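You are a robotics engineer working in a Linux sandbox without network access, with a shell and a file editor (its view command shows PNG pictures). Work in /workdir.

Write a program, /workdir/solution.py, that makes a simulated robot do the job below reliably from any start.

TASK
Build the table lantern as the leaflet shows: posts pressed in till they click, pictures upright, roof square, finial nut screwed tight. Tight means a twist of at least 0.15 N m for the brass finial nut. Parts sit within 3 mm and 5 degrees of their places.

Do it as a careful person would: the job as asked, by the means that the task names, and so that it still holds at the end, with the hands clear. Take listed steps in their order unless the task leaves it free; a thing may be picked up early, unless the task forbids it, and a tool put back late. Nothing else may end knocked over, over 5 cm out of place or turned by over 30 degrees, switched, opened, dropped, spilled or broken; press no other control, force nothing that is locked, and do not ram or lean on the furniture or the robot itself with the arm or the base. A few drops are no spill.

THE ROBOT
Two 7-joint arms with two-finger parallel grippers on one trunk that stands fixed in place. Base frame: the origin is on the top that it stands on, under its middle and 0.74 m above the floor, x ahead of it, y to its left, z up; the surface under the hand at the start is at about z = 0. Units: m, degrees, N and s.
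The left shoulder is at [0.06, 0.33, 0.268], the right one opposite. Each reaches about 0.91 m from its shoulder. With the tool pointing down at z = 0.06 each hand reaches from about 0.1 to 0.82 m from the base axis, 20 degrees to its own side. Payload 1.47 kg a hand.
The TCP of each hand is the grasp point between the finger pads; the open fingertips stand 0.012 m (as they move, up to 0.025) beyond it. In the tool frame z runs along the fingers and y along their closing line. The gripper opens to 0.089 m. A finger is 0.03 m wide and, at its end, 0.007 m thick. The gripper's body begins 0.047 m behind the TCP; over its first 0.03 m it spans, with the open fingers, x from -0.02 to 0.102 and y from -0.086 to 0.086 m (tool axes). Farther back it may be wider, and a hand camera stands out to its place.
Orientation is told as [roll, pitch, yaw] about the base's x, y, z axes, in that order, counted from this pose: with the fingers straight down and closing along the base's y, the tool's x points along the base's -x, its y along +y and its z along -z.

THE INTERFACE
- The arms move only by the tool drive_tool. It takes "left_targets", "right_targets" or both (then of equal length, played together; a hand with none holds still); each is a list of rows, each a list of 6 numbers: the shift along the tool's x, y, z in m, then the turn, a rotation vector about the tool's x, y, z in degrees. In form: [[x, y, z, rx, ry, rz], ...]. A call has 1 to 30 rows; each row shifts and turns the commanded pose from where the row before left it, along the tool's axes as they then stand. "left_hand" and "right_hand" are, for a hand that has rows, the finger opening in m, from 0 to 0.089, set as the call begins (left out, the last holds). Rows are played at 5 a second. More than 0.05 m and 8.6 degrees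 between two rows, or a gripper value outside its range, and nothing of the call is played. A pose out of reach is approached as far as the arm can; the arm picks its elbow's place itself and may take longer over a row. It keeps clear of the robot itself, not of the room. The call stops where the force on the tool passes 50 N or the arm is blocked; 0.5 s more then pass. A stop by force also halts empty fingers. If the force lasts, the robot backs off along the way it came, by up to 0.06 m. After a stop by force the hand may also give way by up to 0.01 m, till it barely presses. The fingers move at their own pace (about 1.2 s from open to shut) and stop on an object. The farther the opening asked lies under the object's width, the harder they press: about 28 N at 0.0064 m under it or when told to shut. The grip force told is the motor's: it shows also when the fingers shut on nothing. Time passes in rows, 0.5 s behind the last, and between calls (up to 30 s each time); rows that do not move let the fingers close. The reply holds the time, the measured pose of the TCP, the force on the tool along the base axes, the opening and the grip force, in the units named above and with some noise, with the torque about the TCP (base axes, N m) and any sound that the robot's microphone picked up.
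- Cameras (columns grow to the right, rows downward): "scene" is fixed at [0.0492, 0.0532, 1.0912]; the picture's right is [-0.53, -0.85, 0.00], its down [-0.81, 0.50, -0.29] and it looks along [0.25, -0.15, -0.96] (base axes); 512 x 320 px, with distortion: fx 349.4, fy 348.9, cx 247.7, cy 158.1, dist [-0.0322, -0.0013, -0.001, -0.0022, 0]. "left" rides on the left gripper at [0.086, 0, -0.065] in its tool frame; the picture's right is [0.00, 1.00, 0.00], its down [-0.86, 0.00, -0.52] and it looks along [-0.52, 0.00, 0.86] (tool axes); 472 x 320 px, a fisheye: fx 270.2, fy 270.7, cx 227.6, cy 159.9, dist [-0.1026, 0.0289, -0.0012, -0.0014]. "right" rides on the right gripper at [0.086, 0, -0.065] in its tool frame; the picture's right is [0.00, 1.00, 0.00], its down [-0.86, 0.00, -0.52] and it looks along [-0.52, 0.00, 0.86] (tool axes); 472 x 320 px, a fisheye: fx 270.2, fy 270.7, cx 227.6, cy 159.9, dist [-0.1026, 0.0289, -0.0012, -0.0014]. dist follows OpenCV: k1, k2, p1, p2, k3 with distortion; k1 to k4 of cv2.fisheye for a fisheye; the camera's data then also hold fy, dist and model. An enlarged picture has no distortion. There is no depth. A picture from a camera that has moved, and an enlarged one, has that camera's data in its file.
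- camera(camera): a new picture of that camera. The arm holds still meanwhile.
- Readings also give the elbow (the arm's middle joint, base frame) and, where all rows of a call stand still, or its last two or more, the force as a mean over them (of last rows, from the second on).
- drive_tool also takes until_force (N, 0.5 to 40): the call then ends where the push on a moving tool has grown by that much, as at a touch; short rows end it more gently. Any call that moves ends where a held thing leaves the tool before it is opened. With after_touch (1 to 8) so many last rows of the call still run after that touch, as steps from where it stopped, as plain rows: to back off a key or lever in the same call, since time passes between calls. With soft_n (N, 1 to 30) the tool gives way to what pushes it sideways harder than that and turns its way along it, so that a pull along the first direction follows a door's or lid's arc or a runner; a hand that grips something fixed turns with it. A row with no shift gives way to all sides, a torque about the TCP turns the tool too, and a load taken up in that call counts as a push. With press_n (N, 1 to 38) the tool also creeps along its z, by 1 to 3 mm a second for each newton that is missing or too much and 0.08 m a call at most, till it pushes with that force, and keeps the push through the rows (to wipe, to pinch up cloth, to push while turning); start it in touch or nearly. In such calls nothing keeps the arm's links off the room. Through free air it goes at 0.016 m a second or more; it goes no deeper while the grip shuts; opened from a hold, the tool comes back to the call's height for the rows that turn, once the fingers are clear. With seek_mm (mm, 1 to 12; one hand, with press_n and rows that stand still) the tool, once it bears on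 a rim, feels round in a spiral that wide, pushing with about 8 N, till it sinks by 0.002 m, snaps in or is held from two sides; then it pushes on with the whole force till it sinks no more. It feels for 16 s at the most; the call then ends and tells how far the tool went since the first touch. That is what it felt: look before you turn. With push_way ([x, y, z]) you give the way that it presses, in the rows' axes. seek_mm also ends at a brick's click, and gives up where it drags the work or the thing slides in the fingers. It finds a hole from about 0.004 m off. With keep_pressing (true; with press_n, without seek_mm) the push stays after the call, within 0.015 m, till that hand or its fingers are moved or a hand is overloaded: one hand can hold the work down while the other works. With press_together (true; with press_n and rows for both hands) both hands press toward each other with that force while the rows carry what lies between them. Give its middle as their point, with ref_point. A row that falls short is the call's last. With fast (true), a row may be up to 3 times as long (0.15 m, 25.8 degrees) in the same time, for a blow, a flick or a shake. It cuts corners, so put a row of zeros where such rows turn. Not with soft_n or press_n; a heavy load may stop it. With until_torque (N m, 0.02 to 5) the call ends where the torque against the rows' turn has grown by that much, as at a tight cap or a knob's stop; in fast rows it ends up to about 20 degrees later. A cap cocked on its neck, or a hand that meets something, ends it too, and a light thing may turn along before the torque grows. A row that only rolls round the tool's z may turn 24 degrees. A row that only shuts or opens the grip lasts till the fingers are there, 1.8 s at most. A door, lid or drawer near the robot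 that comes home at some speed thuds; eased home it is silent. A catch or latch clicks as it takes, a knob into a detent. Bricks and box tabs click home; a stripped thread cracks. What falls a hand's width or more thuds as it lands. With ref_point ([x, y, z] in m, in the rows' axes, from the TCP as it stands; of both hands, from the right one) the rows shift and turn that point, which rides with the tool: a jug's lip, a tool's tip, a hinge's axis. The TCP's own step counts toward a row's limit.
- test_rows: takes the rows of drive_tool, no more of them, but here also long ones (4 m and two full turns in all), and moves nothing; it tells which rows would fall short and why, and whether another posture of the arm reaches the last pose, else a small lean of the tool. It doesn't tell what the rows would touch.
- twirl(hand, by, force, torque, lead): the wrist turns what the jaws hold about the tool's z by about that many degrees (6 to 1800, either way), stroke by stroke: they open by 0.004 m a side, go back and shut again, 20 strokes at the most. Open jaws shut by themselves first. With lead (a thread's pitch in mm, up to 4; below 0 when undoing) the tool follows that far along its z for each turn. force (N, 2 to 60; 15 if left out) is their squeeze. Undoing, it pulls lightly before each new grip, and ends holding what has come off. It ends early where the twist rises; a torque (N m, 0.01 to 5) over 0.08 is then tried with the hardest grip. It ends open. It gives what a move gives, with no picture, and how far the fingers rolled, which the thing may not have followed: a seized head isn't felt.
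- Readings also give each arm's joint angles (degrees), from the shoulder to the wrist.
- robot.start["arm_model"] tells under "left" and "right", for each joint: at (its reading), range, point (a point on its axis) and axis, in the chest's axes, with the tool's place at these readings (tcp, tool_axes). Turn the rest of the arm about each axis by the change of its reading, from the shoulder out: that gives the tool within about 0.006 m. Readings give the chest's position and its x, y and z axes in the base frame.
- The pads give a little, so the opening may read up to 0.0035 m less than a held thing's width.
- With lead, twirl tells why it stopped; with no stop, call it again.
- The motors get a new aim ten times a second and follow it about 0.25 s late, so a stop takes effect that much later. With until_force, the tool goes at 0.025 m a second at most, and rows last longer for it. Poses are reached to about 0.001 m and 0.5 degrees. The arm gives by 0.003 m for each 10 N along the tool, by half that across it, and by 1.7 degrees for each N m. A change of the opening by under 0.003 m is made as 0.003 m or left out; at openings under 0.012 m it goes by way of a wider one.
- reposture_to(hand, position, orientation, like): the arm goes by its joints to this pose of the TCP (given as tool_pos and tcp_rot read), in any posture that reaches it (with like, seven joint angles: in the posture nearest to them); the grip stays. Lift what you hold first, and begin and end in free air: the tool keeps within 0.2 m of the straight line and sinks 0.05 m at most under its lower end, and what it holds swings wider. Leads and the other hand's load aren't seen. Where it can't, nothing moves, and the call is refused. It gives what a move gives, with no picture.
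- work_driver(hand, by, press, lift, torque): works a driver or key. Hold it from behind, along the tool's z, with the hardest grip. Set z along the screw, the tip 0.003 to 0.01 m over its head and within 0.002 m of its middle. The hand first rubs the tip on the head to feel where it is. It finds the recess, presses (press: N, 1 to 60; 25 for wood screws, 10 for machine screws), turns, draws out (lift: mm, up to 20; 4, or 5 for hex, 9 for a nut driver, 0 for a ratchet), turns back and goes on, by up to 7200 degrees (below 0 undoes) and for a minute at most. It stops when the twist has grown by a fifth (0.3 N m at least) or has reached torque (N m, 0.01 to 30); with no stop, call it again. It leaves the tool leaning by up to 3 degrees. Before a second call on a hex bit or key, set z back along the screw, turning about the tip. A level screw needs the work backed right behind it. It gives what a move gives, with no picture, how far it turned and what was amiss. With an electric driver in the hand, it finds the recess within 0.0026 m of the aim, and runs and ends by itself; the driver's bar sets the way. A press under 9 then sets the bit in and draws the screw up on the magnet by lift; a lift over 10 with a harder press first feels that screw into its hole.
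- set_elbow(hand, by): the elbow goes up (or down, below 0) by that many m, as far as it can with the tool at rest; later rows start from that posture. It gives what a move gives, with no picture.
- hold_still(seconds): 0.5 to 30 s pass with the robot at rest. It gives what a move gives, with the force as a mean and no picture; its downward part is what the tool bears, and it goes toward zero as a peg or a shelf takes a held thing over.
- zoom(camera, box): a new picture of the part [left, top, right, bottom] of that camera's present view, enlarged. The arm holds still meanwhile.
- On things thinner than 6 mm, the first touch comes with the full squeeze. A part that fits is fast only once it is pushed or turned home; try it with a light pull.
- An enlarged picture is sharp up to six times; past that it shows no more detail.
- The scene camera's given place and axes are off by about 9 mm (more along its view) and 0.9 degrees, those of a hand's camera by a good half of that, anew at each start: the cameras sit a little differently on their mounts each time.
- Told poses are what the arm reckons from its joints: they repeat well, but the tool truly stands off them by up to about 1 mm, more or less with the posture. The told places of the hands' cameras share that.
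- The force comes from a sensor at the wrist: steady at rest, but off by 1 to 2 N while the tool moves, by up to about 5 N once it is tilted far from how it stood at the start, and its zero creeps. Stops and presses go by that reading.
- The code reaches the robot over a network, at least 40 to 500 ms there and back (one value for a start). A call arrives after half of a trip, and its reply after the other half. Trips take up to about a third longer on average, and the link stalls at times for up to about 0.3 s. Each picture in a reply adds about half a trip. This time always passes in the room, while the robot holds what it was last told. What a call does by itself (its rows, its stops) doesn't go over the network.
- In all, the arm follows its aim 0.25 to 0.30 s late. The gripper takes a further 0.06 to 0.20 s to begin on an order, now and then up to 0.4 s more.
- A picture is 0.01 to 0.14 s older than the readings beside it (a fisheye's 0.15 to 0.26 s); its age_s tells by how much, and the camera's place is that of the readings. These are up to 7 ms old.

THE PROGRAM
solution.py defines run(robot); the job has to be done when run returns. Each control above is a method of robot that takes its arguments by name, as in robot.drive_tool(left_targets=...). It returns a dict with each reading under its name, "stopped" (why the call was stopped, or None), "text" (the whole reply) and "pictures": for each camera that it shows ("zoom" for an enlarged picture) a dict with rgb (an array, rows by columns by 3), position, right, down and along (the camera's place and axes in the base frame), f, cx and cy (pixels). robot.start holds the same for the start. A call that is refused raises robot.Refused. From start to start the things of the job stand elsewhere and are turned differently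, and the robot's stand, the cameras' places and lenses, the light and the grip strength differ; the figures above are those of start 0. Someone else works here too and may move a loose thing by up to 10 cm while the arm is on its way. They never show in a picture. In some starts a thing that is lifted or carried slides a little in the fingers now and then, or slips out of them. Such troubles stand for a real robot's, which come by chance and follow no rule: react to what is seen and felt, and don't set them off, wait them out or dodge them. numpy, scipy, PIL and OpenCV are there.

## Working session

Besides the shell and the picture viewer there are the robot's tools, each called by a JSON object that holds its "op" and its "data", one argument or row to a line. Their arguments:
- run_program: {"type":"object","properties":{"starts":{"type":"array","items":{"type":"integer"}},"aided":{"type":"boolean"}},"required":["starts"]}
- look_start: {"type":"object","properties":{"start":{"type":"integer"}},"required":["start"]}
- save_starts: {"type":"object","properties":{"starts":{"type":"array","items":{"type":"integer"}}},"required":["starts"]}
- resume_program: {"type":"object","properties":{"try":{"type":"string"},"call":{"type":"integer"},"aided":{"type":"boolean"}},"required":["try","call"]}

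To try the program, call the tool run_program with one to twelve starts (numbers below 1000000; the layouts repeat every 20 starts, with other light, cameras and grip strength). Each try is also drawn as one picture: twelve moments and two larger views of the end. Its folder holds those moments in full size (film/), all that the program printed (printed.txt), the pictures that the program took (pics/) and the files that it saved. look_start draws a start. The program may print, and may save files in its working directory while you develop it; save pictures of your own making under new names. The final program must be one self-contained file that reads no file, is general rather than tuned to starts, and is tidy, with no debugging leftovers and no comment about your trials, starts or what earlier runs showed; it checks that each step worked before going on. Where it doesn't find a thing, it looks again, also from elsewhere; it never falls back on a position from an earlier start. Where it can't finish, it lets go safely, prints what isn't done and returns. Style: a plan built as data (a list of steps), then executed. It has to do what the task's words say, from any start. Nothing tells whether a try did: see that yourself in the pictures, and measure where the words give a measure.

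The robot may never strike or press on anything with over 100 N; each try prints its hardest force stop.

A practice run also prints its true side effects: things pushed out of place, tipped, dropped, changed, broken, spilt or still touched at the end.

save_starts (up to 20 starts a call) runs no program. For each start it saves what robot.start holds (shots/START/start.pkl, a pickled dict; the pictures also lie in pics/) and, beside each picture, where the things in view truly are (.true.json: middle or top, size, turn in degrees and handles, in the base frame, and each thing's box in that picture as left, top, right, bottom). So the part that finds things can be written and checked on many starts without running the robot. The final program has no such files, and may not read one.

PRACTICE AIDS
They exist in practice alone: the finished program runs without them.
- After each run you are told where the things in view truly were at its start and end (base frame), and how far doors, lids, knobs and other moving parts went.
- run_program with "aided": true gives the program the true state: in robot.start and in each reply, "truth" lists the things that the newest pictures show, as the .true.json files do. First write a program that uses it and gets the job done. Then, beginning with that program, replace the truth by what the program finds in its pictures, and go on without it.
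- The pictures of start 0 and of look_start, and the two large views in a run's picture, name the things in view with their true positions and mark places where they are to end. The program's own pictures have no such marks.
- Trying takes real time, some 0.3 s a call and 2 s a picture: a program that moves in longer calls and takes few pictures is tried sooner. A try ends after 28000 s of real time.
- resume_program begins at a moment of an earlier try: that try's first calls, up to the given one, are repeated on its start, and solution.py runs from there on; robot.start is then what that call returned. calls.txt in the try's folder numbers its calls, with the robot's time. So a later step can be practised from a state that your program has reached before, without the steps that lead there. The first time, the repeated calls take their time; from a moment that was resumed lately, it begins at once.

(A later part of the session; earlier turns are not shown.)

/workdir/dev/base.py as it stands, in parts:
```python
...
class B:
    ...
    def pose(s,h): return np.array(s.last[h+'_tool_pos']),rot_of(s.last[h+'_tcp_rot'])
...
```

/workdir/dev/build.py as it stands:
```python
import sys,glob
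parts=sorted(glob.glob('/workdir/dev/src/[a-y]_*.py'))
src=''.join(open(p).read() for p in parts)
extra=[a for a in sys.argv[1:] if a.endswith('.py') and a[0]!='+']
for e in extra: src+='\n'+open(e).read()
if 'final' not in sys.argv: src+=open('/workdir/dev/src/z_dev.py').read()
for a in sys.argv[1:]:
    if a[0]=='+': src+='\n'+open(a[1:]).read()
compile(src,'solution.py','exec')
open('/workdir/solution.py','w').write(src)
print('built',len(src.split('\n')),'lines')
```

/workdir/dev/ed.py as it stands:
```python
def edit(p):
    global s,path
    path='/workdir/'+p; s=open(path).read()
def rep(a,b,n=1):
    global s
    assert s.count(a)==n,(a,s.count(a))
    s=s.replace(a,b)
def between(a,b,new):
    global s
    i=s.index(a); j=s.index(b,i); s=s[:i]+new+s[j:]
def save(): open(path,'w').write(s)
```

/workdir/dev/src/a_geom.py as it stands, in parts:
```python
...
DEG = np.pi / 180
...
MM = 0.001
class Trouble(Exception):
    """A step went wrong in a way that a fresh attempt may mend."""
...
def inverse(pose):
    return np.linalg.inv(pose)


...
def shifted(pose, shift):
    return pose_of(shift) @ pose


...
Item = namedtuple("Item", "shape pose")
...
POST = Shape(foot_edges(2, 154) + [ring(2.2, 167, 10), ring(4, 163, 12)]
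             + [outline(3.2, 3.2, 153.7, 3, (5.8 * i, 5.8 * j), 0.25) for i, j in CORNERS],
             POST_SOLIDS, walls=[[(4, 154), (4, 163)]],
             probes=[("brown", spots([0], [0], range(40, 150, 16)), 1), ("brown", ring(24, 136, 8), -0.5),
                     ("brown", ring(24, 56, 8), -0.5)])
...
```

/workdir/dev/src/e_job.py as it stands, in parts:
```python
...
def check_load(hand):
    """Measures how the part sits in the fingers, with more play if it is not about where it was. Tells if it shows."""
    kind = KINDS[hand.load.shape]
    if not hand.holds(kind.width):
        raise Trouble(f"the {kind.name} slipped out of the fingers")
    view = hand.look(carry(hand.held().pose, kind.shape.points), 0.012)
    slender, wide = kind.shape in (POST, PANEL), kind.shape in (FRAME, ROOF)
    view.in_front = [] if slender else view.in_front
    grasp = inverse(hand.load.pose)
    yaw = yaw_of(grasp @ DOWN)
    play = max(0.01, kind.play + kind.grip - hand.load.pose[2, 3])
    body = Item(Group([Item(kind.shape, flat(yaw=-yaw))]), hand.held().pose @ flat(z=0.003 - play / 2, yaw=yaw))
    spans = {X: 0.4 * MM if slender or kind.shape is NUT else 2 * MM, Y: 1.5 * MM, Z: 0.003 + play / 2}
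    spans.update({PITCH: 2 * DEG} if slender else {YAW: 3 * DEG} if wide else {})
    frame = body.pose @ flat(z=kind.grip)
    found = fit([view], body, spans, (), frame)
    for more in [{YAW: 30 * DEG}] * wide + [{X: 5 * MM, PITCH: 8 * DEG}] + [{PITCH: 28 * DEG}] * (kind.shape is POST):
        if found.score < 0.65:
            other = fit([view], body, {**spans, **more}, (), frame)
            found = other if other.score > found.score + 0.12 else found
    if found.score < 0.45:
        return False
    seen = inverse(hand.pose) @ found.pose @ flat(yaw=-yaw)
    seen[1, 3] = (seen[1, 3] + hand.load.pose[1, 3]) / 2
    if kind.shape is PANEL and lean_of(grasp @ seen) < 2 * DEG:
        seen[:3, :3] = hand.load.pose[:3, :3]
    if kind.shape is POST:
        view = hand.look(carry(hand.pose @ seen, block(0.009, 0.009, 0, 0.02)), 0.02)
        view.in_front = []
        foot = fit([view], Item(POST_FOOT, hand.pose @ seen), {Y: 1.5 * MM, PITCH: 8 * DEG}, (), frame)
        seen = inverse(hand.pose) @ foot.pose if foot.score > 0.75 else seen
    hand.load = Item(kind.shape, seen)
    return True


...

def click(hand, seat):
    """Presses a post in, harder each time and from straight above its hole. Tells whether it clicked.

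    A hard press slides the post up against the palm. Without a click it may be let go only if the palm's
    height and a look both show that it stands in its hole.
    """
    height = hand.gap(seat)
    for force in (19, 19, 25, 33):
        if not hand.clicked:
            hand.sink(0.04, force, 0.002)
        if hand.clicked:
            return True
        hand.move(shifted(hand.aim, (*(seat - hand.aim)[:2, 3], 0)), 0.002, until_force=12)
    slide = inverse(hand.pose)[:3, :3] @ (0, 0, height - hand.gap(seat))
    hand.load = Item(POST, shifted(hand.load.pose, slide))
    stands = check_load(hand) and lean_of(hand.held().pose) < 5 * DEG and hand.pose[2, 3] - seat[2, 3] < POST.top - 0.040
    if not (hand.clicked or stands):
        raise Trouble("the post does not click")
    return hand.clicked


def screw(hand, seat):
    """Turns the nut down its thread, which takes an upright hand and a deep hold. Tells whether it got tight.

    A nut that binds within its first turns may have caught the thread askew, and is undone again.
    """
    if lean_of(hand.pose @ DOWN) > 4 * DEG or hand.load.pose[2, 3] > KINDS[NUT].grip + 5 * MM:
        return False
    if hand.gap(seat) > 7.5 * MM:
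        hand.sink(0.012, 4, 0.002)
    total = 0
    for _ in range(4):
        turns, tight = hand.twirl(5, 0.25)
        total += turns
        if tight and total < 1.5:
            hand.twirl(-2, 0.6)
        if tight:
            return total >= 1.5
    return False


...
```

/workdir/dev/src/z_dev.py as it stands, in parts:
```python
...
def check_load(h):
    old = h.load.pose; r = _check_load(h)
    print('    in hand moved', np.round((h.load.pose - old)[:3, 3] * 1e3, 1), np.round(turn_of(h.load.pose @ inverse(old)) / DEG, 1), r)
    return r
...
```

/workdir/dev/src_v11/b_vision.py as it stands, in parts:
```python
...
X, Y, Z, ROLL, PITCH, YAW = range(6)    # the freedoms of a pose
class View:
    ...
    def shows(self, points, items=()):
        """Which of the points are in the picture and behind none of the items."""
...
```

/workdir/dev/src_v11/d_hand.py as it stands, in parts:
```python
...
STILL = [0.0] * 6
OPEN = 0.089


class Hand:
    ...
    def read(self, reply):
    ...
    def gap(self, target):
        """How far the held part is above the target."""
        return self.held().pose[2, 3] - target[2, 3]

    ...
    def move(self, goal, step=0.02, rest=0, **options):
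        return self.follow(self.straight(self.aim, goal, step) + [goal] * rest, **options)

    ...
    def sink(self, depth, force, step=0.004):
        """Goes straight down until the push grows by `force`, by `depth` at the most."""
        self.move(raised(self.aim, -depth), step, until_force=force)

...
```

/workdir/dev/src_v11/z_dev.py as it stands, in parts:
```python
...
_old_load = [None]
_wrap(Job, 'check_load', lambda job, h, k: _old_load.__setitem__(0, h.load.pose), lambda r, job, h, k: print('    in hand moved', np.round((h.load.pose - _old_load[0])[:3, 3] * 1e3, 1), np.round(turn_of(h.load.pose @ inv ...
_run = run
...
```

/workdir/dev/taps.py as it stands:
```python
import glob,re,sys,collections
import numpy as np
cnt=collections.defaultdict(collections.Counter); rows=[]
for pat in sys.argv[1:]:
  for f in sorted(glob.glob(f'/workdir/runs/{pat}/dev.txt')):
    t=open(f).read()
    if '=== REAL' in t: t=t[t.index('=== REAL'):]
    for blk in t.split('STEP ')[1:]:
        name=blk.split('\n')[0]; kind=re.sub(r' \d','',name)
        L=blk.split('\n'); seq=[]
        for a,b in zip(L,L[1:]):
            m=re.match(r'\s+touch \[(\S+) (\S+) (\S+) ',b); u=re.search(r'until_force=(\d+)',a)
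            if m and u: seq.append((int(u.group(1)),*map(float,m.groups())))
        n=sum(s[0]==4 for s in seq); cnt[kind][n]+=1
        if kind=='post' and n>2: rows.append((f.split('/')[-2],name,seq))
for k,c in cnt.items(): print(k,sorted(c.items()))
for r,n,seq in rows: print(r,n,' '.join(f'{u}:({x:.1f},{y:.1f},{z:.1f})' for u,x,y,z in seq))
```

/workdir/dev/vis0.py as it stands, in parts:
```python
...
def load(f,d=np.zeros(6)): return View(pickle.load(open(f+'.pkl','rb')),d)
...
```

```bash
cd /workdir && python3 - <<'E'
exec(open('/workdir/dev/ed.py').read())
edit('dev/src/e_job.py')
rep(''' + [{PITCH: 28 * DEG}] * (kind.shape is POST):''',''':''')
rep('''if it is not about where it was. Tells if it shows."""''','''if it is not about where it was."""''')
rep('''    if found.score < 0.45:
        return False
    seen =''','''    if found.score < 0.45:
        return
    seen =''')
rep('''    hand.load = Item(kind.shape, seen)
    return True
''','''    hand.load = Item(kind.shape, seen)
''')
between('def click(','def screw(','''def click(hand, seat):
    """Presses a post in, harder each time and from straight above its hole. Tells whether it clicked.

    A hard press slides the post up against the palm, whose height then shows if it stands in its hole at all.
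    """
    height, lowest = hand.gap(seat), seat[2, 3] + POST.top - PALM
    for force in (19, 19, 25, 33):
        if not hand.clicked:
            hand.sink(min(0.04, hand.aim[2, 3] - lowest + 0.02), force, 0.002)
        if hand.clicked:
            return True
        if not hand.touched and hand.pose[2, 3] < lowest:
            break
        hand.move(shifted(hand.aim, (*(seat - hand.aim)[:2, 3], 0)), 0.002, until_force=12)
    slide = inverse(hand.pose)[:3, :3] @ (0, 0, height - hand.gap(seat))
    hand.load = Item(POST, shifted(hand.load.pose, slide))
    if abs(hand.pose[2, 3] - lowest) > 7 * MM:
        raise Trouble("the post does not click")
    return hand.clicked


''')
save()
edit('dev/src/d_hand.py')
rep('''OPEN = 0.089
''','''OPEN = 0.089
PALM = 0.047                            # how far the gripper's body lies behind the TCP
''')
save()
edit('dev/src/z_dev.py')
rep("/ DEG, 1), r)","/ DEG, 1))")
save()
E
grep -n "STILL" dev/src/*.py; cat dev/src/c_find.py
```

```text
dev/src/d_hand.py:3:STILL = [0.0] * 6
# ---------------------------------------------------------------- finding things on the table

CELL = 4 * MM
GRID = np.stack(np.meshgrid(np.arange(-0.04, 0.84, CELL), np.arange(-0.8, 0.6, CELL), indexing="ij"), axis=2)
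COLOURS = ("red", "brown", "brass", "white", "black")


def ramp(value, low, high):
    return np.clip((value - low) / (high - low), 0, 1)


def colour_maps(view, masked):
    """How much each pixel has of each colour, judged against the table's; the last map tells if it counts."""
    logs = np.log(view.rgb.astype(np.float32) + 6)
    shades = np.dstack([logs[..., 0] - logs[..., 1], logs[..., 1] - logs[..., 2], logs.mean(axis=2)])
    table = spots(np.arange(0.1, 0.55, 0.02), np.arange(-0.66, 0.45, 0.02), [0])
    shades -= np.median(sample(shades, view.project(table[view.shows(table)])[None])[0], axis=0)
    warm, yellow, light = shades.transpose(2, 0, 1)
    glare = ramp(view.rgb[..., 1].astype(np.float32), 225, 245) * ramp(view.rgb[..., 0].astype(np.float32), 245, 252)
    counts = np.ones_like(light)
    for shape, pose in [*view.in_front, *masked]:
        for solid in shape.solids:
            pixels = view.project(carry(pose, skin_of(solid, 0.02)))
            cv2.fillConvexPoly(counts, cv2.convexHull(pixels.astype(np.int32)), 0)
    maps = [ramp(warm - 0.5 * yellow, 0.06, 0.16),
            ramp(-light, 0.4, 0.8) * ramp(warm, 0.06, 0.16),
            np.maximum(ramp(yellow, 0.25, 0.55) * ramp(yellow - warm, 0.15, 0.45), glare),
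            ramp(-yellow, 0.04, 0.1) * ramp(-warm, 0.02, 0.06) * ramp(light, -0.6, -0.3),
            ramp(-light, 0.4, 0.8) * ramp(warm, 0.25, 0.15) * ramp(yellow, 0.4, 0.2), 1]
    return np.array([cv2.GaussianBlur(counts * colour, (0, 0), 0.8) for colour in maps], np.float32)


class Survey:
    """Wide pictures of the table, laid over one another level by level, but for the `masked` items."""

    def __init__(self, views, masked=()):
        self.views, self.maps, self.layers = views, [colour_maps(view, masked) for view in views], {}

    def layer(self, z):
        """The share of the pictures that show each colour at each cell, at about the given height."""
        level = round(z / 0.008)
        if level not in self.layers:
            points = np.dstack([GRID, np.full(GRID.shape[:2], level * 0.008)])
            total = 0
            for view, maps in zip(self.views, self.maps):
                pixels = view.project(points).astype(np.float32)
                total = total + np.array([cv2.remap(image, pixels, None, cv2.INTER_LINEAR) for image in maps])
            self.layers[level] = dict(zip(COLOURS, total[:-1] / np.maximum(total[-1], 1.3)))
        return self.layers[level]

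    def colour_score(self, shape, pose):
        """How well the colours at that pose agree with the shape's."""
        score = 0
        for colour, points, weight in shape.probes:
            for point in carry(pose, points):
                cell = np.clip((point[:2] - GRID[0, 0]) / CELL, 0, np.array(GRID.shape[:2]) - 1).round().astype(int)
                score += self.layer(point[2])[colour][tuple(cell)] * weight / len(points)
        return score

    def candidates(self, shape, yaws, taken):
        """Poses at which the shape's colours show, the best first, clear of the `taken` items."""
        rows, columns = GRID.shape[:2]
        best, turn = np.zeros((2, rows, columns), np.float32)
        for yaw in yaws:
            score = np.zeros_like(best)
            for colour, points, weight in shape.probes:
                for x, y, z in carry(flat(yaw=yaw), points):
                    i, j = round(x / CELL), round(y / CELL)
                    part = self.layer(z)[colour][max(i, 0):rows + min(i, 0), max(j, 0):columns + min(j, 0)]
                    score[max(-i, 0):rows - max(i, 0), max(-j, 0):columns - max(j, 0)] += part * (weight / len(points))
            turn[score > best] = yaw
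            best = np.maximum(best, score)
        for other, pose in taken:
            cells = (carry(pose, other.points)[:, 1::-1] - GRID[0, 0, ::-1]) / CELL
            border = cv2.convexHull(cells.round().astype(np.int32))
            cv2.polylines(cv2.fillConvexPoly(best, border, 0), [border], True, 0, round(0.024 / CELL))
        while best.max() > 0:
            cell = np.unravel_index(best.argmax(), best.shape)
            yield flat(*GRID[cell], 0, turn[cell])
            best[np.linalg.norm(GRID - GRID[cell], axis=2) < 0.03] = 0

    def find(self, lot, taken):
        """The items of a lot where they show best, after their merits, which are about 1.5 for a clear find."""
        group = Group([Item(shape, inverse(lot[0].pose) @ pose) for shape, pose in lot])
        spans, yaws = {X: 8 * MM, Y: 8 * MM}, [0.0]
        if lot[0].shape not in ROUND:
            spans[YAW] = 0.014 / group.radius
            yaws = np.arange(0, 2 * np.pi, 1.5 * CELL / group.radius)
        finds = []
        for pose in [*itertools.islice(self.candidates(group, yaws, taken), 3), lot[0].pose]:
            pose = fit(self.views, Item(group, pose), spans, taken).pose
            items, merits = [Item(shape, pose @ offset) for shape, offset in group.items], []
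            for k, (shape, pose) in enumerate(items):
                play = {Y: 2 * MM, ROLL: 2.5 * DEG} if shape is PANEL else {X: 2 * MM, Y: 2 * MM}
                found = fit(self.views, items[k], play, taken + items[:k] + items[k + 1:])
                items[k] = Item(shape, found.pose)
                merits.append(self.colour_score(shape, found.pose) + found.score)
            finds.append((merits, items))
        return max(finds, key=lambda find: find[0][0] + np.mean(find[0][1:] or 0))

    def strays(self, kind, near):
        """Where the colours tell of a part that has fallen near a place, the likeliest first."""
        shape, found = kind.shape, []
        for tilt in {0, 90} & set(kind.tilts):
            group = Group([Item(shape, resting(shape, pose_of(turn=(0, tilt * DEG, 0))))])
            yaws = [0.0] if shape in ROUND and not tilt else np.arange(0, 2 * np.pi, 2 * CELL / group.radius)
            for pose in itertools.islice(self.candidates(group, yaws, []), 4):
                found.append((self.colour_score(group, pose) / (1 + (apart(pose, near) / 0.3) ** 2), pose))
        places = []
        for _, pose in sorted(found, key=lambda entry: -entry[0]):
            places += [pose] * all(apart(pose, place) > 0.03 for place in places)
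        return places


def resting(shape, turn):
    """The pose of a turned shape that rests on the table, with its middle over the origin."""
    pose = turn @ flat(z=-shape.top / 2)
    return raised(pose, -carry(pose, shape.points)[:, 2].min())


def overlaps(item, others):
    """Whether an item would have to share its space with any of the others."""
    points = carry(item.pose, item.shape.skin)
    for shape, pose in others:
        local = carry(inverse(pose), points)
        depth = np.max([-(local @ faces[:, :3].T + faces[:, 3]).max(axis=1) for faces in shape.faces], axis=0)
        if np.mean(depth > 4 * MM) > 0.08 or shape is item.shape and apart(pose, item.pose) < 0.012:
            return True
    return False


def locate(views, kind, place, others):
    """Fits a part that rests at about the given place, tilted any way, and is none of the others."""
    shape, fits = kind.shape, [Fit(place, 0, 0)]
    slack, size = 0.004 + 0.1 * shape.radius, max(shape.radius, shape.top / 2)
    others = [other for other in others if apart(other.pose, place) < other.shape.radius + 0.15]
    wide = {X: 0.012 + 0.15 * shape.top, Y: 0.012 + 0.15 * shape.top, Z: 0.016}
    narrow = {X: 3 * MM, Y: 3 * MM, Z: 3 * MM, ROLL: slack / size, PITCH: slack / size}
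    narrow.update({} if shape in ROUND else {YAW: 0.6 * slack / shape.radius})
    for tilt in np.array(kind.tilts) * DEG:
        ways = np.arange(0, 2 * np.pi, slack / size / max(np.sin(tilt), 1e-3))
        spins = [0] if shape in ROUND or tilt == QUARTER else np.arange(0, kind.period, slack / shape.radius)
        guesses = []
        for way, spin in itertools.product(ways, spins):
            pose = raised(place @ resting(shape, flat(yaw=way) @ pose_of(turn=(0, tilt, 0)) @ flat(yaw=spin)), 0.013)
            guesses.append(grid_search(views, Item(shape, pose), wide, others, place, finest=slack / 2))
        for pose, _, _ in sorted(guesses, key=lambda guess: -guess[1])[:4]:
            found = fit(views, Item(shape, pose), narrow, others, pose @ flat(z=shape.top / 2))
            fits += [found] * (found.count > 60 and not overlaps(Item(shape, found.pose), others))
        best = max(fits, key=lambda found: (found.score - 0.35) * found.count)
        if best.score > 0.8 and shape not in ROUND:
            break
    return best
```

```bash
cd /workdir && python3 - <<'E'
exec(open('/workdir/dev/ed.py').read())
edit('dev/src/d_hand.py')
rep('STILL = [0.0] * 6\n','')
save()
E
python3 dev/build.py
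```

```text
built 1689 lines
```

{"op": "run_program", "data": {
  "starts": [328,329,330,331,332,333,334,366],
  "aided": true
}}

```text
start 328: the program ran to its end; ended at 751 s after 297 calls; force stops 0; side effects: none; picture: runs/049_start328/film.png
truly, at the start (base frame, m): lantern base middle [0.324, -0.195, 0.015], turned -75.0 degrees; painted panel middle [0.251, -0.398, 0.076], turned -88.0 degrees; painted panel middle [0.295, -0.396, 0.076], turned -88.0 degrees; painted panel middle [0.343, -0.395, 0.076], turned -88.0 degrees; painted panel middle [0.391, -0.393, 0.076], turned -88.0 degrees; brass candle socket middle [0.117, -0.054, 0.017], turned -178.0 degrees; battery candle middle [0.2, 0.004, 0.04], turned -14.0 degrees; lantern top frame middle [0.073, -0.477, 0.036], turned -179.0 degrees; lantern roof middle [0.445, -0.587, 0.022], turned -135.0 degrees; lantern post middle [0.387, 0.128, 0.092], turned -110.0 degrees; lantern post middle [0.37, 0.081, 0.092], turned -110.0 degrees; lantern post middle [0.352, 0.034, 0.092], turned -110.0 degrees; lantern post middle [0.335, -0.013, 0.092], turned -110.0 degrees; brass finial nut middle [0.142, -0.111, 0.015], turned 130.0 degrees; leaflet middle [0.557, -0.191, 0.133], turned -90.0 degrees; panel holder middle [0.321, -0.395, 0.015], turned -88.0 degrees
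truly, at the end (base frame, m): lantern base middle [0.324, -0.195, 0.015], turned -75.0 degrees; painted panel middle [0.337, -0.243, 0.1], turned 16.0 degrees; painted panel middle [0.276, -0.208, 0.1], turned -74.0 degrees; painted panel middle [0.311, -0.146, 0.1], turned 15.0 degrees; painted panel middle [0.372, -0.182, 0.1], turned -74.0 degrees; brass candle socket middle [0.325, -0.194, 0.031], turned 124.0 degrees; battery candle middle [0.324, -0.194, 0.059], turned -59.0 degrees; lantern top frame middle [0.323, -0.195, 0.206], turned -75.0 degrees; lantern roof middle [0.323, -0.195, 0.208], turned 15.0 degrees; lantern post middle [0.289, -0.256, 0.1], turned 105.0 degrees; lantern post middle [0.263, -0.16, 0.1], turned -74.0 degrees; lantern post middle [0.359, -0.133, 0.1], turned -165.0 degrees; lantern post middle [0.385, -0.23, 0.1], turned -164.0 degrees; brass finial nut middle [0.323, -0.195, 0.245], turned 69.0 degrees; panel holder middle [0.32, -0.395, 0.015], turned -87.0 degrees; red tape gun middle [0.184, 0.784, 0.029], turned 10.0 degrees
The lantern is built.
cpu 92

start 329: the program ran to its end; ended at 871 s after 359 calls; force stops 0; side effects: none; picture: runs/049_start329/film.png
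truly, at the start (base frame, m): lantern base middle [0.256, -0.13, 0.015], turned -101.0 degrees; painted panel middle [0.288, -0.31, 0.076], turned -92.0 degrees; painted panel middle [0.332, -0.311, 0.076], turned -92.0 degrees; painted panel middle [0.38, -0.312, 0.076], turned -92.0 degrees; painted panel middle [0.428, -0.313, 0.076], turned -92.0 degrees; brass candle socket middle [0.395, 0.247, 0.017], turned 85.0 degrees; battery candle middle [0.412, -0.123, 0.04], turned 119.0 degrees; lantern top frame middle [0.229, -0.49, 0.036], turned 94.0 degrees; lantern roof middle [0.56, -0.549, 0.022], turned 162.0 degrees; lantern post middle [0.428, 0.159, 0.092], turned -86.0 degrees; lantern post middle [0.432, 0.109, 0.092], turned -86.0 degrees; lantern post middle [0.435, 0.059, 0.092], turned -86.0 degrees; lantern post middle [0.438, 0.009, 0.092], turned -86.0 degrees; brass finial nut middle [0.244, 0.052, 0.015], turned 124.0 degrees; post holder middle [0.433, 0.084, 0.011], turned -86.0 degrees; leaflet middle [0.654, -0.1, 0.133], turned -90.0 degrees
truly, at the end (base frame, m): lantern base middle [0.256, -0.13, 0.015], turned -101.0 degrees; painted panel middle [0.247, -0.179, 0.1], turned -11.0 degrees; painted panel middle [0.207, -0.12, 0.1], turned -101.0 degrees; painted panel middle [0.306, -0.14, 0.1], turned 79.0 degrees; painted panel middle [0.266, -0.081, 0.1], turned -11.0 degrees; lantern top frame middle [0.256, -0.13, 0.206], turned 170.0 degrees; lantern roof middle [0.256, -0.13, 0.208], turned 170.0 degrees; lantern post middle [0.315, -0.091, 0.1], turned -11.0 degrees; lantern post middle [0.296, -0.189, 0.1], turned -101.0 degrees; lantern post middle [0.197, -0.17, 0.1], turned -11.0 degrees; lantern post middle [0.217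, -0.072, 0.1], turned -101.0 degrees; brass finial nut middle [0.256, -0.13, 0.245], turned 93.0 degrees
top frame: the right hand lost its load
The lantern is built.
cpu 201

start 330: the program ran to its end; ended at 987 s after 398 calls; force stops 0; side effects: none; picture: runs/049_start330/film.png
truly, at the start (base frame, m): lantern base middle [0.301, -0.116, 0.015], turned -89.0 degrees; painted panel middle [0.208, -0.272, 0.076], turned -91.0 degrees; painted panel middle [0.252, -0.273, 0.076], turned -91.0 degrees; painted panel middle [0.3, -0.273, 0.076], turned -91.0 degrees; painted panel middle [0.348, -0.274, 0.076], turned -91.0 degrees; brass candle socket middle [0.467, -0.22, 0.017], turned -175.0 degrees; battery candle middle [0.452, -0.122, 0.04], turned 9.0 degrees; lantern top frame middle [0.157, -0.522, 0.036], turned 76.0 degrees; lantern roof middle [0.456, -0.562, 0.022], turned 116.0 degrees; lantern post middle [0.43, 0.095, 0.092], turned -90.0 degrees; lantern post middle [0.43, 0.045, 0.092], turned -90.0 degrees; lantern post middle [0.43, -0.005, 0.092], turned -90.0 degrees; lantern post middle [0.43, -0.055, 0.092], turned -90.0 degrees; brass finial nut middle [0.288, 0.023, 0.015], turned 47.0 degrees; post holder middle [0.43, 0.02, 0.011], turned -90.0 degrees; panel holder middle [0.278, -0.273, 0.015], turned -91.0 degrees
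truly, at the end (base frame, m): lantern base middle [0.301, -0.116, 0.015], turned -89.0 degrees; painted panel middle [0.302, -0.166, 0.1], turned 1.0 degrees; painted panel middle [0.252, -0.117, 0.1], turned 91.0 degrees; painted panel middle [0.3, -0.066, 0.1], turned 1.0 degrees; lantern top frame middle [0.301, -0.116, 0.206], turned -178.0 degrees; lantern roof middle [0.301, -0.116, 0.208], turned -178.0 degrees; lantern post middle [0.252, -0.167, 0.1], turned 1.0 degrees; lantern post middle [0.25, -0.067, 0.1], turned -89.0 degrees; lantern post middle [0.35, -0.065, 0.1], turned -89.0 degrees; lantern post middle [0.352, -0.165, 0.1], turned -89.0 degrees; brass finial nut middle [0.301, -0.116, 0.245], turned 12.0 degrees; red tape gun middle [0.284, 0.784, 0.029], turned 10.0 degrees
roof: the right hand lost its load
roof: the fingers did not close on the roof
The lantern is built.
cpu 185

start 331: the program ran to its end; ended at 875 s after 346 calls; force stops 0; side effects: none; picture: runs/049_start331/film.png
truly, at the start (base frame, m): lantern base middle [0.386, -0.054, 0.015], turned -122.0 degrees; painted panel middle [0.298, -0.233, 0.076], turned -118.0 degrees; painted panel middle [0.337, -0.254, 0.076], turned -118.0 degrees; painted panel middle [0.379, -0.277, 0.076], turned -118.0 degrees; painted panel middle [0.421, -0.3, 0.076], turned -118.0 degrees; brass candle socket middle [0.289, 0.191, 0.017], turned -25.0 degrees; battery candle middle [0.238, 0.104, 0.04], turned -165.0 degrees; lantern top frame middle [0.159, -0.469, 0.036], turned 92.0 degrees; lantern roof middle [0.653, -0.41, 0.022], turned -107.0 degrees; lantern post middle [0.4, 0.263, 0.092], turned -83.0 degrees; lantern post middle [0.406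, 0.214, 0.092], turned -83.0 degrees; lantern post middle [0.412, 0.164, 0.092], turned -83.0 degrees; lantern post middle [0.418, 0.114, 0.092], turned -83.0 degrees; brass finial nut middle [0.167, 0.151, 0.015], turned 1.0 degrees; panel holder middle [0.359, -0.267, 0.015], turned -118.0 degrees; post holder middle [0.409, 0.189, 0.011], turned -83.0 degrees
truly, at the end (base frame, m): lantern base middle [0.386, -0.054, 0.015], turned -122.0 degrees; painted panel middle [0.429, -0.08, 0.1], turned -122.0 degrees; painted panel middle [0.36, -0.096, 0.1], turned -32.0 degrees; painted panel middle [0.414, -0.012, 0.1], turned -32.0 degrees; painted panel middle [0.344, -0.027, 0.1], turned -122.0 degrees; lantern top frame middle [0.386, -0.054, 0.206], turned 148.0 degrees; lantern roof middle [0.386, -0.055, 0.208], turned -32.0 degrees; lantern post middle [0.402, -0.123, 0.1], turned -122.0 degrees; lantern post middle [0.317, -0.07, 0.1], turned -122.0 degrees; lantern post middle [0.371, 0.015, 0.1], turned -122.0 degrees; lantern post middle [0.455, -0.038, 0.1], turned -122.0 degrees; brass finial nut middle [0.386, -0.054, 0.245], turned 7.0 degrees
finial nut: the fingers did not close on the nut
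The lantern is built.
cpu 117

start 332: the program ran to its end; ended at 849 s after 357 calls; force stops 0; side effects: none; picture: runs/049_start332/film.png
truly, at the start (base frame, m): lantern base middle [0.273, -0.189, 0.015], turned 68.0 degrees; painted panel middle [0.252, -0.411, 0.076], turned -75.0 degrees; painted panel middle [0.295, -0.4, 0.076], turned -75.0 degrees; painted panel middle [0.341, -0.387, 0.076], turned -75.0 degrees; painted panel middle [0.387, -0.375, 0.076], turned -75.0 degrees; brass candle socket middle [0.102, -0.014, 0.017], turned -153.0 degrees; battery candle middle [0.318, 0.146, 0.04], turned 57.0 degrees; lantern top frame middle [0.111, -0.564, 0.036], turned -58.0 degrees; lantern roof middle [0.389, -0.627, 0.022], turned -142.0 degrees; lantern post middle [0.448, 0.081, 0.092], turned -90.0 degrees; lantern post middle [0.449, 0.031, 0.092], turned -90.0 degrees; lantern post middle [0.449, -0.019, 0.092], turned -90.0 degrees; lantern post middle [0.449, -0.069, 0.092], turned -90.0 degrees; brass finial nut middle [0.264, -0.036, 0.015], turned 27.0 degrees; panel holder middle [0.32, -0.393, 0.015], turned -75.0 degrees; leaflet middle [0.617, -0.205, 0.133], turned -88.0 degrees
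truly, at the end (base frame, m): lantern base middle [0.273, -0.189, 0.015], turned 69.0 degrees; painted panel middle [0.291, -0.143, 0.1], turned -21.0 degrees; painted panel middle [0.227, -0.171, 0.1], turned 69.0 degrees; painted panel middle [0.255, -0.236, 0.1], turned -21.0 degrees; painted panel middle [0.32, -0.207, 0.1], turned -111.0 degrees; brass candle socket middle [0.273, -0.189, 0.031], turned 156.0 degrees; battery candle middle [0.274, -0.189, 0.059], turned 35.0 degrees; lantern top frame middle [0.273, -0.189, 0.206], turned -21.0 degrees; lantern roof middle [0.274, -0.19, 0.208], turned 69.0 degrees; lantern post middle [0.301, -0.254, 0.1], turned 159.0 degrees; lantern post middle [0.208, -0.217, 0.1], turned -21.0 degrees; lantern post middle [0.245, -0.124, 0.1], turned -111.0 degrees; lantern post middle [0.338, -0.161, 0.1], turned -111.0 degrees; brass finial nut middle [0.273, -0.189, 0.245], turned -11.0 degrees; red tape gun middle [0.284, 0.784, 0.029], turned 10.0 degrees; panel holder middle [0.32, -0.393, 0.015], turned -75.0 degrees
socket: the socket is not where it was
The lantern is built.
cpu 129

start 333: the program ran to its end; ended at 1019 s after 394 calls; force stops 0; side effects: none; picture: runs/049_start333/film.png
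truly, at the start (base frame, m): lantern base middle [0.226, -0.057, 0.015], turned -175.0 degrees; painted panel middle [0.217, -0.273, 0.076], turned -81.0 degrees; painted panel middle [0.26, -0.266, 0.076], turned -81.0 degrees; painted panel middle [0.308, -0.259, 0.076], turned -81.0 degrees; painted panel middle [0.355, -0.252, 0.076], turned -81.0 degrees; brass candle socket middle [0.296, 0.298, 0.017], turned 127.0 degrees; battery candle middle [0.424, -0.066, 0.04], turned -119.0 degrees; lantern top frame middle [0.254, -0.456, 0.036], turned -114.0 degrees; lantern roof middle [0.528, -0.526, 0.022], turned 114.0 degrees; lantern post middle [0.39, 0.182, 0.092], turned -96.0 degrees; lantern post middle [0.385, 0.133, 0.092], turned -96.0 degrees; lantern post middle [0.38, 0.083, 0.092], turned -96.0 degrees; lantern post middle [0.375, 0.033, 0.092], turned -96.0 degrees; brass finial nut middle [0.217, 0.069, 0.015], turned -38.0 degrees; post holder middle [0.383, 0.108, 0.011], turned -96.0 degrees; leaflet middle [0.593, -0.154, 0.133], turned -93.0 degrees
truly, at the end (base frame, m): lantern base middle [0.227, -0.057, 0.015], turned -175.0 degrees; painted panel middle [0.221, -0.007, 0.1], turned 5.0 degrees; painted panel middle [0.231, -0.107, 0.1], turned 5.0 degrees; painted panel middle [0.277, -0.052, 0.1], turned -85.0 degrees; lantern top frame middle [0.227, -0.057, 0.206], turned 6.0 degrees; lantern roof middle [0.226, -0.057, 0.208], turned -174.0 degrees; lantern post middle [0.181, -0.111, 0.1], turned -85.0 degrees; lantern post middle [0.272, -0.003, 0.1], turned -174.0 degrees; lantern post middle [0.172, -0.012, 0.1], turned -175.0 degrees; lantern post middle [0.281, -0.102, 0.1], turned -85.0 degrees; brass finial nut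 middle [0.227, -0.057, 0.245], turned -93.0 degrees; red tape gun middle [0.234, 0.834, 0.029], turned 10.0 degrees
roof: the right hand lost its load
finial nut: the fingers did not close on the nut
The lantern is built.
cpu 167

start 334: the program ran to its end; ended at 833 s after 341 calls; force stops 0; side effects: none; picture: runs/049_start334/film.png
truly, at the start (base frame, m): lantern base middle [0.452, -0.005, 0.015], turned 178.0 degrees; painted panel middle [0.284, -0.16, 0.076], turned -109.0 degrees; painted panel middle [0.325, -0.174, 0.076], turned -109.0 degrees; painted panel middle [0.371, -0.19, 0.076], turned -109.0 degrees; painted panel middle [0.416, -0.206, 0.076], turned -109.0 degrees; brass candle socket middle [0.28, -0.045, 0.017], turned 81.0 degrees; battery candle middle [0.479, 0.199, 0.04], turned 133.0 degrees; lantern top frame middle [0.21, -0.386, 0.036], turned -109.0 degrees; lantern roof middle [0.584, -0.394, 0.022], turned 124.0 degrees; lantern post middle [0.33, 0.285, 0.092], turned -93.0 degrees; lantern post middle [0.327, 0.235, 0.092], turned -93.0 degrees; lantern post middle [0.324, 0.185, 0.092], turned -93.0 degrees; lantern post middle [0.321, 0.135, 0.092], turned -93.0 degrees; brass finial nut middle [0.297, 0.372, 0.015], turned -176.0 degrees; leaflet middle [0.654, 0.0, 0.133], turned -90.0 degrees; panel holder middle [0.35, -0.183, 0.015], turned -109.0 degrees
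truly, at the end (base frame, m): lantern base middle [0.452, -0.004, 0.015], turned 178.0 degrees; painted panel middle [0.403, -0.002, 0.1], turned -92.0 degrees; painted panel middle [0.454, 0.045, 0.1], turned 178.0 degrees; painted panel middle [0.451, -0.054, 0.1], turned 178.0 degrees; painted panel middle [0.502, -0.005, 0.1], turned -92.0 degrees; brass candle socket middle [0.453, -0.005, 0.031], turned 60.0 degrees; battery candle middle [0.453, -0.004, 0.059], turned 101.0 degrees; lantern top frame middle [0.452, -0.004, 0.206], turned -1.0 degrees; lantern roof middle [0.452, -0.005, 0.208], turned 179.0 degrees; lantern post middle [0.404, 0.047, 0.1], turned 88.0 degrees; lantern post middle [0.504, 0.044, 0.1], turned -2.0 degrees; lantern post middle [0.501, -0.056, 0.1], turned -92.0 degrees; lantern post middle [0.401, -0.053, 0.1], turned -91.0 degrees; brass finial nut middle [0.452, -0.004, 0.245], turned 120.0 degrees
socket: the fingers did not close on the socket
The lantern is built.
cpu 133

start 366: the program ran to its end; ended at 990 s after 418 calls; force stops 0; side effects: none; picture: runs/049_start366/film.png
truly, at the start (base frame, m): lantern base middle [0.271, -0.053, 0.015], turned 136.0 degrees; painted panel middle [0.188, -0.253, 0.076], turned -82.0 degrees; painted panel middle [0.232, -0.247, 0.076], turned -82.0 degrees; painted panel middle [0.279, -0.24, 0.076], turned -82.0 degrees; painted panel middle [0.327, -0.233, 0.076], turned -82.0 degrees; brass candle socket middle [0.513, 0.253, 0.017], turned -6.0 degrees; battery candle middle [0.296, 0.092, 0.04], turned 105.0 degrees; lantern top frame middle [0.326, -0.456, 0.036], turned 74.0 degrees; lantern roof middle [0.546, -0.442, 0.022], turned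 -108.0 degrees; lantern post middle [0.43, 0.245, 0.092], turned -90.0 degrees; lantern post middle [0.43, 0.195, 0.092], turned -90.0 degrees; lantern post middle [0.43, 0.145, 0.092], turned -90.0 degrees; lantern post middle [0.43, 0.095, 0.092], turned -90.0 degrees; brass finial nut middle [0.292, 0.209, 0.015], turned -143.0 degrees; post holder middle [0.43, 0.17, 0.011], turned -90.0 degrees; leaflet middle [0.623, -0.06, 0.133], turned -93.0 degrees
truly, at the end (base frame, m): lantern base middle [0.271, -0.053, 0.015], turned 136.0 degrees; painted panel middle [0.236, -0.018, 0.1], turned -134.0 degrees; painted panel middle [0.306, -0.017, 0.1], turned -44.0 degrees; painted panel middle [0.237, -0.088, 0.1], turned -44.0 degrees; painted panel middle [0.307, -0.087, 0.1], turned 46.0 degrees; lantern top frame middle [0.271, -0.053, 0.206], turned 137.0 degrees; lantern roof middle [0.273, -0.053, 0.208], turned -43.0 degrees; lantern post middle [0.27, 0.018, 0.1], turned -134.0 degrees; lantern post middle [0.201, -0.054, 0.1], turned -134.0 degrees; lantern post middle [0.273, -0.123, 0.1], turned -134.0 degrees; lantern post middle [0.342, -0.052, 0.1], turned -134.0 degrees; brass finial nut middle [0.271, -0.053, 0.245], turned 154.0 degrees
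roof: the right hand lost its load
roof: the right hand lost its load
The lantern is built.
cpu 185
```

```bash
cd /workdir; python3 dev/taps.py '049_*' | cut -c1-250; grep -h "POST_FOOT" runs/049_*/dev.txt | sed -E 's/.*score/score/' | sort | uniq -c | sort -k3 | head -4; grep -hE "until_force=(19|25|33)" runs/049_*/dev.txt | sed -E 's/.*(until_force=[0-9]+).*p=\[[^,]*,[^,]*,([0-9]*).*(snap|FORCE).*/\1 \2/' | sort | uniq -c; grep -hE "until_force=19" runs/049_*/dev.txt | grep -vc snap; grep -h "twirl" runs/049_*/dev.txt | sed -E 's/.*(torque=[0-9.]+).*J=\[[^]]*\]/\1/' | cut -c1-220 | head -6
```

```text
socket [(1, 8)]
candle [(1, 8)]
post [(1, 31), (2, 1)]
panel [(1, 32)]
top frame [(1, 8)]
roof [(1, 8)]
finial nut [(1, 5), (2, 1), (5, 2)]
      1 score 0.95 n 43
      2 score 0.95 n 44
      4 score 0.96 n 45
      3 score 0.98 n 42
     15 until_force=19 136
      1 until_force=19 145
      7 until_force=19 149
      7 until_force=19 150
      1 until_force=19 153
      1 until_force=19 157
0
torque=0.25 fingers rolled: 1130.0 / strokes: 7
torque=0.25 fingers rolled: 900.0 / strokes: 6
torque=0.25 fingers rolled: 132.0 / strokes: 3 / stopped: the twist at the wrist rose to the torque asked for
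torque=0.25 fingers rolled: 1060.0 / strokes: 7
torque=0.25 fingers rolled: 900.0 / strokes: 6
torque=0.25 fingers rolled: 207.0 / strokes: 4 / stopped: the twist at the wrist rose to the torque asked for
```

```bash
cd /workdir && awk '/STEP roof/,/STEP finial/' runs/049_start366/dev.txt | grep -vE "^  #" | cut -c1-160 | head -80
```

```text
STEP roof
    chose right [547.1 -440.8 54.0 | [0. 0.] yaw 161.9] pen 0 polar [  0.5  185.29] room 1233.9 cost 25.6
    fit 270 ROOF [547.1 -442.1 0.0 | [0. 0.] yaw -18.2] d=[ 0.4 -1.3  0. ] [ 0.   0.  -0.1] score 0.88 n 104
roof: the right hand lost its load
=== state r274 at call 274
    find BASE+SOCK+CAND+POST+PANE+FRAM 1 1.43 [1.4] [272.0 -52.6 -0.0 | [0. 0.] yaw -43.5] moved 1
    find LEAFLET 1 1.79 [1.8] [626.5 -50.1 0.0 | [0. 0.] yaw -3.1] moved 4
    find PANEL_HOLDER 1 0.90 [0.9] [253.8 -243.6 0.0 | [0. 0.] yaw 98.9] moved 4
    find POST_HOLDER 1 0.95 [0.9] [430.4 170.8 0.0 | [0. 0.] yaw -89.6] moved 0
    find NUT 1 1.71 [1.7] [290.6 209.6 0.0 | [0. 0.] yaw 0.0] moved 1
    strays ['[548.0 -440.0 0.0 | [0. 0.] yaw 73.5]', '[520.0 -428.0 0.0 | [0. 0.] yaw 155.6]', '[576.0 -452.0 0.0 | [0. 0.] yaw 64.8]']
    locate 307 [547.1 -441.2 0.5 | [ 0.2 -0.3] yaw 71.8] tilt 0 score 0.87 n 336 cpu 26
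    chose right [547.3 -441.5 54.5 | [ 0.2 -0.3] yaw 71.8] pen 0 polar [  0.5  275.27] room 1227.9 cost 32.9
    fit 317 ROOF [547.2 -441.7 0.5 | [ 0.2 -0.3] yaw 71.8] d=[-0.5 -0.2  0. ] [-0. -0. -0.] score 0.94 n 105
roof: the right hand lost its load
=== state r323 at call 323
    find BASE+SOCK+CAND+POST+PANE+FRAM 1 1.43 [1.4] [272.0 -52.1 0.0 | [0. 0.] yaw -43.8] moved 1
    find LEAFLET 1 1.73 [1.7] [626.2 -60.1 0.0 | [0. 0.] yaw -3.0] moved 10
    find PANEL_HOLDER 1 0.89 [0.9] [253.9 -243.5 0.0 | [0. 0.] yaw 98.8] moved 4
    find POST_HOLDER 1 0.93 [0.9] [429.8 170.9 0.0 | [0. 0.] yaw -89.7] moved 0
    find NUT 1 1.69 [1.7] [290.0 210.3 0.0 | [0. 0.] yaw 0.0] moved 1
    strays ['[548.0 -440.0 0.0 | [0. 0.] yaw -18.6]', '[576.0 -452.0 0.0 | [0. 0.] yaw 64.8]', '[520.0 -428.0 0.0 | [0. 0.] yaw 64.8]']
    locate 357 [545.9 -440.4 0.5 | [ 0.  -0.1] yaw 71.7] tilt 0 score 0.91 n 336 cpu 22
    chose right [545.9 -440.5 54.5 | [-0.   0.1] yaw -108.3] pen 0 polar [ 0.5  95.53] room 1226.9 cost 33.1
    fit 367 ROOF [545.8 -439.9 0.5 | [ 0.  -0.1] yaw 71.6] d=[ 0.5  0.2 -0. ] [-0. -0. -0.] score 0.95 n 104
    fit 375 ROOF [329.2 -108.7 277.3 | [0.2 0.1] yaw -43.9] d=[-0.1 -0.3  5.3] [-0.  -0.  -0.1] score 0.95 n 94
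    in hand moved [ 0.1 -0.1  0.2] [ 0.  -0.   0.1]
    fit 376 BASE+SOCK+CAND+POST+PANE+FRAM [271.8 -52.1 -0.0 | [0. 0.] yaw -43.9] d=[-0.2 -0.1 -0. ] [ 0.   0.  -0.1] score 0.92 n 59
    touch [-0.2 -0.5 0.2 | [-0.2 -0.1] yaw -0.1]
    touch [-0.2 -1.0 0.1 | [-0.2 -0.1] yaw -0.1]
    fit 383 ROOF [272.7 -51.6 186.0 | [0. 0.] yaw 136.0] d=[-0.4 -1.  -0. ] [ 0.   0.  -0.2] score 0.86 n 99
=== state s12 at call 383
STEP finial nut
```

```bash
cd /workdir && for s in 328 329 330 331 332 333 334 366; do echo "== $s"; awk '/STEP finial/{c=1} c' runs/049_start$s/dev.txt | grep -E "touch|in hand|fit .* NUT|find NUT|nut:|locate" | cut -c1-140; done
```

```text
== 328
    fit 281 NUT [142.3 -111.0 0.0 | [0. 0.] yaw 0.0] d=[-1.2  1.5  0. ] [0. 0. 0.] score 0.94 n 52
    fit 288 NUT [323.6 -192.8 277.4 | [-0.1  0.1] yaw -119.5] d=[-0.5 -0.2  5.9] [-0.  0.  0.] score 0.82 n 38
    in hand moved [ 0.5 -0.1 -0.5] [ 0.  0. -0.]
    touch [0.2 0.1 6.6 | [-0.   0.1] yaw 0.2]
== 329
    fit 342 NUT [242.6 52.2 0.0 | [0. 0.] yaw 0.0] d=[-0.2  0.3  0. ] [0. 0. 0.] score 0.92 n 53
    fit 349 NUT [257.1 -128.9 277.6 | [ 0.  -0.2] yaw -175.9] d=[-0.1 -0.9  6.3] [0. 0. 0.] score 0.94 n 48
    in hand moved [ 0.1 -0.4 -0.7] [-0.  0. -0.]
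    touch [0.5 -0.5 6.3 | [ 0.1 -0.3] yaw -0.2]
== 330
    fit 381 NUT [287.3 22.8 0.0 | [0. 0.] yaw 0.0] d=[-0.6 -1.2  0. ] [0. 0. 0.] score 0.96 n 52
    fit 388 NUT [300.2 -114.5 277.4 | [ 0.1 -0.2] yaw -103.5] d=[-0.6 -1.1  5.7] [-0. -0.  0.] score 0.90 n 48
    in hand moved [ 0.6 -0.5 -0.2] [ 0. -0. -0.]
    touch [0.1 0.6 6.3 | [-0.1  0. ] yaw 0.4]
== 331
    fit 289 NUT [167.6 150.5 0.0 | [0. 0.] yaw 0.0] d=[0.5 0.1 0. ] [0. 0. 0.] score 0.98 n 52
finial nut: the fingers did not close on the nut
    find NUT 1 1.88 [1.9] [90.3 125.7 0.0 | [0. 0.] yaw 0.0] moved 81
    fit 325 NUT [91.2 127.1 0.0 | [0. 0.] yaw 0.0] d=[0.9 1.4 0. ] [0. 0. 0.] score 0.94 n 54
    fit 332 NUT [386.2 -54.5 275.6 | [-0.   0.1] yaw 102.7] d=[ 0.3 -0.5  5. ] [-0. -0. -0.] score 0.83 n 30
    in hand moved [-0.3 -0.3  0.4] [ 0. -0.  0.]
    touch [-0.3 -0.3 12.0 | [ 0. -0.] yaw 0.2]
    touch [-0.5 -0.4 11.9 | [ 0. -0.] yaw 0.2]
    touch [0.8 -0.1 10.7 | [ 0.1 -0. ] yaw 0.2]
    touch [1.0 -0.1 6.0 | [-0.1 -0.1] yaw 0.2]
== 332
    fit 328 NUT [264.0 -35.8 0.0 | [0. 0.] yaw 0.0] d=[0.1 1.1 0. ] [0. 0. 0.] score 0.94 n 52
    fit 335 NUT [272.7 -188.9 277.8 | [0.2 0.2] yaw -126.3] d=[-0.3 -0.1  6.6] [-0. -0.  0.] score 0.89 n 35
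    in hand moved [ 0.3 -0.1 -0.9] [ 0. -0. -0.]
    touch [-0.1 -0.3 10.9 | [ 0.1 -0. ] yaw 0.4]
    touch [0.8 0.3 12.7 | [ 0.1 -0.2] yaw 0.4]
    touch [1.8 0.6 13.1 | [ 0.1 -0.2] yaw 0.4]
    touch [-0.5 0.6 12.1 | [ 0.1 -0.1] yaw -0.1]
    touch [-0.3 -1.2 11.3 | [ 0.1 -0. ] yaw -0.1]
    fit 348 NUT [275.1 -188.7 277.6 | [0.1 0.1] yaw -126.8] d=[ 0.2 -0.1  6.1] [-0.  0.  0.] score 0.89 n 35
    in hand moved [-0.2 -0.1  0.1] [ 0.  0. -0.]
    touch [-0.3 -0.3 7.1 | [0.  0.1] yaw 0.3]
== 333
    fit 340 NUT [216.6 69.7 0.0 | [0. 0.] yaw 0.0] d=[-0.4  0.1  0. ] [0. 0. 0.] score 0.87 n 61
finial nut: the fingers did not close on the nut
    find NUT 1 1.48 [1.5] [230.8 132.6 0.0 | [0. 0.] yaw 0.0] moved 64
    fit 378 NUT [231.0 134.2 0.0 | [0. 0.] yaw 0.0] d=[0.2 1.6 0. ] [0. 0. 0.] score 0.88 n 51
    fit 385 NUT [227.4 -58.5 277.3 | [-0.1 -0.1] yaw 95.0] d=[-0.4 -0.6  5.9] [-0.  0. -0.] score 0.82 n 28
    in hand moved [ 0.4 -0.3 -0.5] [0. 0. 0.]
    touch [-0.0 0.3 6.5 | [0.1 0.1] yaw 0.1]
== 334
    fit 325 NUT [297.7 372.3 0.0 | [0. 0.] yaw 0.0] d=[ 0.1 -1.1  0. ] [0. 0. 0.] score 0.91 n 54
    fit 332 NUT [452.5 -4.5 277.6 | [-0.4  0.1] yaw 28.4] d=[-0.3 -0.3  5.8] [-0.  0.  0.] score 0.89 n 37
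    in hand moved [ 0.3 -0.1 -0.7] [ 0.  0. -0.]
    touch [0.2 0.3 6.8 | [ 0.2 -0.1] yaw -0.1]
== 366
    fit 388 NUT [292.3 210.1 0.0 | [0. 0.] yaw 0.0] d=[ 2.3 -0.2  0. ] [0. 0. 0.] score 0.96 n 52
    fit 395 NUT [273.4 -52.1 277.4 | [ 0.1 -0.2] yaw 91.0] d=[-0.3 -0.9  6.2] [-0.  0. -0.] score 0.94 n 47
    in hand moved [ 0.3 -0.4 -0.6] [0. 0. 0.]
    touch [0.6 -0.3 12.8 | [-0.1 -0.1] yaw 0.1]
    touch [1.0 -0.5 12.8 | [-0.1 -0.1] yaw 0.1]
    touch [1.2 0.7 12.8 | [-0.1 -0.1] yaw 0.1]
    touch [-0.8 0.7 12.4 | [-0.1 -0.1] yaw 0.2]
    touch [0.1 -0.6 12.1 | [0.1 0.2] yaw 0.2]
    fit 408 NUT [274.9 -52.7 277.3 | [ 0.1 -0.2] yaw 91.6] d=[ 0.1 -0.4  5.9] [-0.  0.  0.] score 0.91 n 47
    in hand moved [-0.1 -0.2  0. ] [0. 0. 0.]
    touch [-0.1 -0.0 11.9 | [-0.1 -0.1] yaw -0.3]
    touch [-0.5 -0.8 7.0 | [-0.2 -0.1] yaw -0.3]
```

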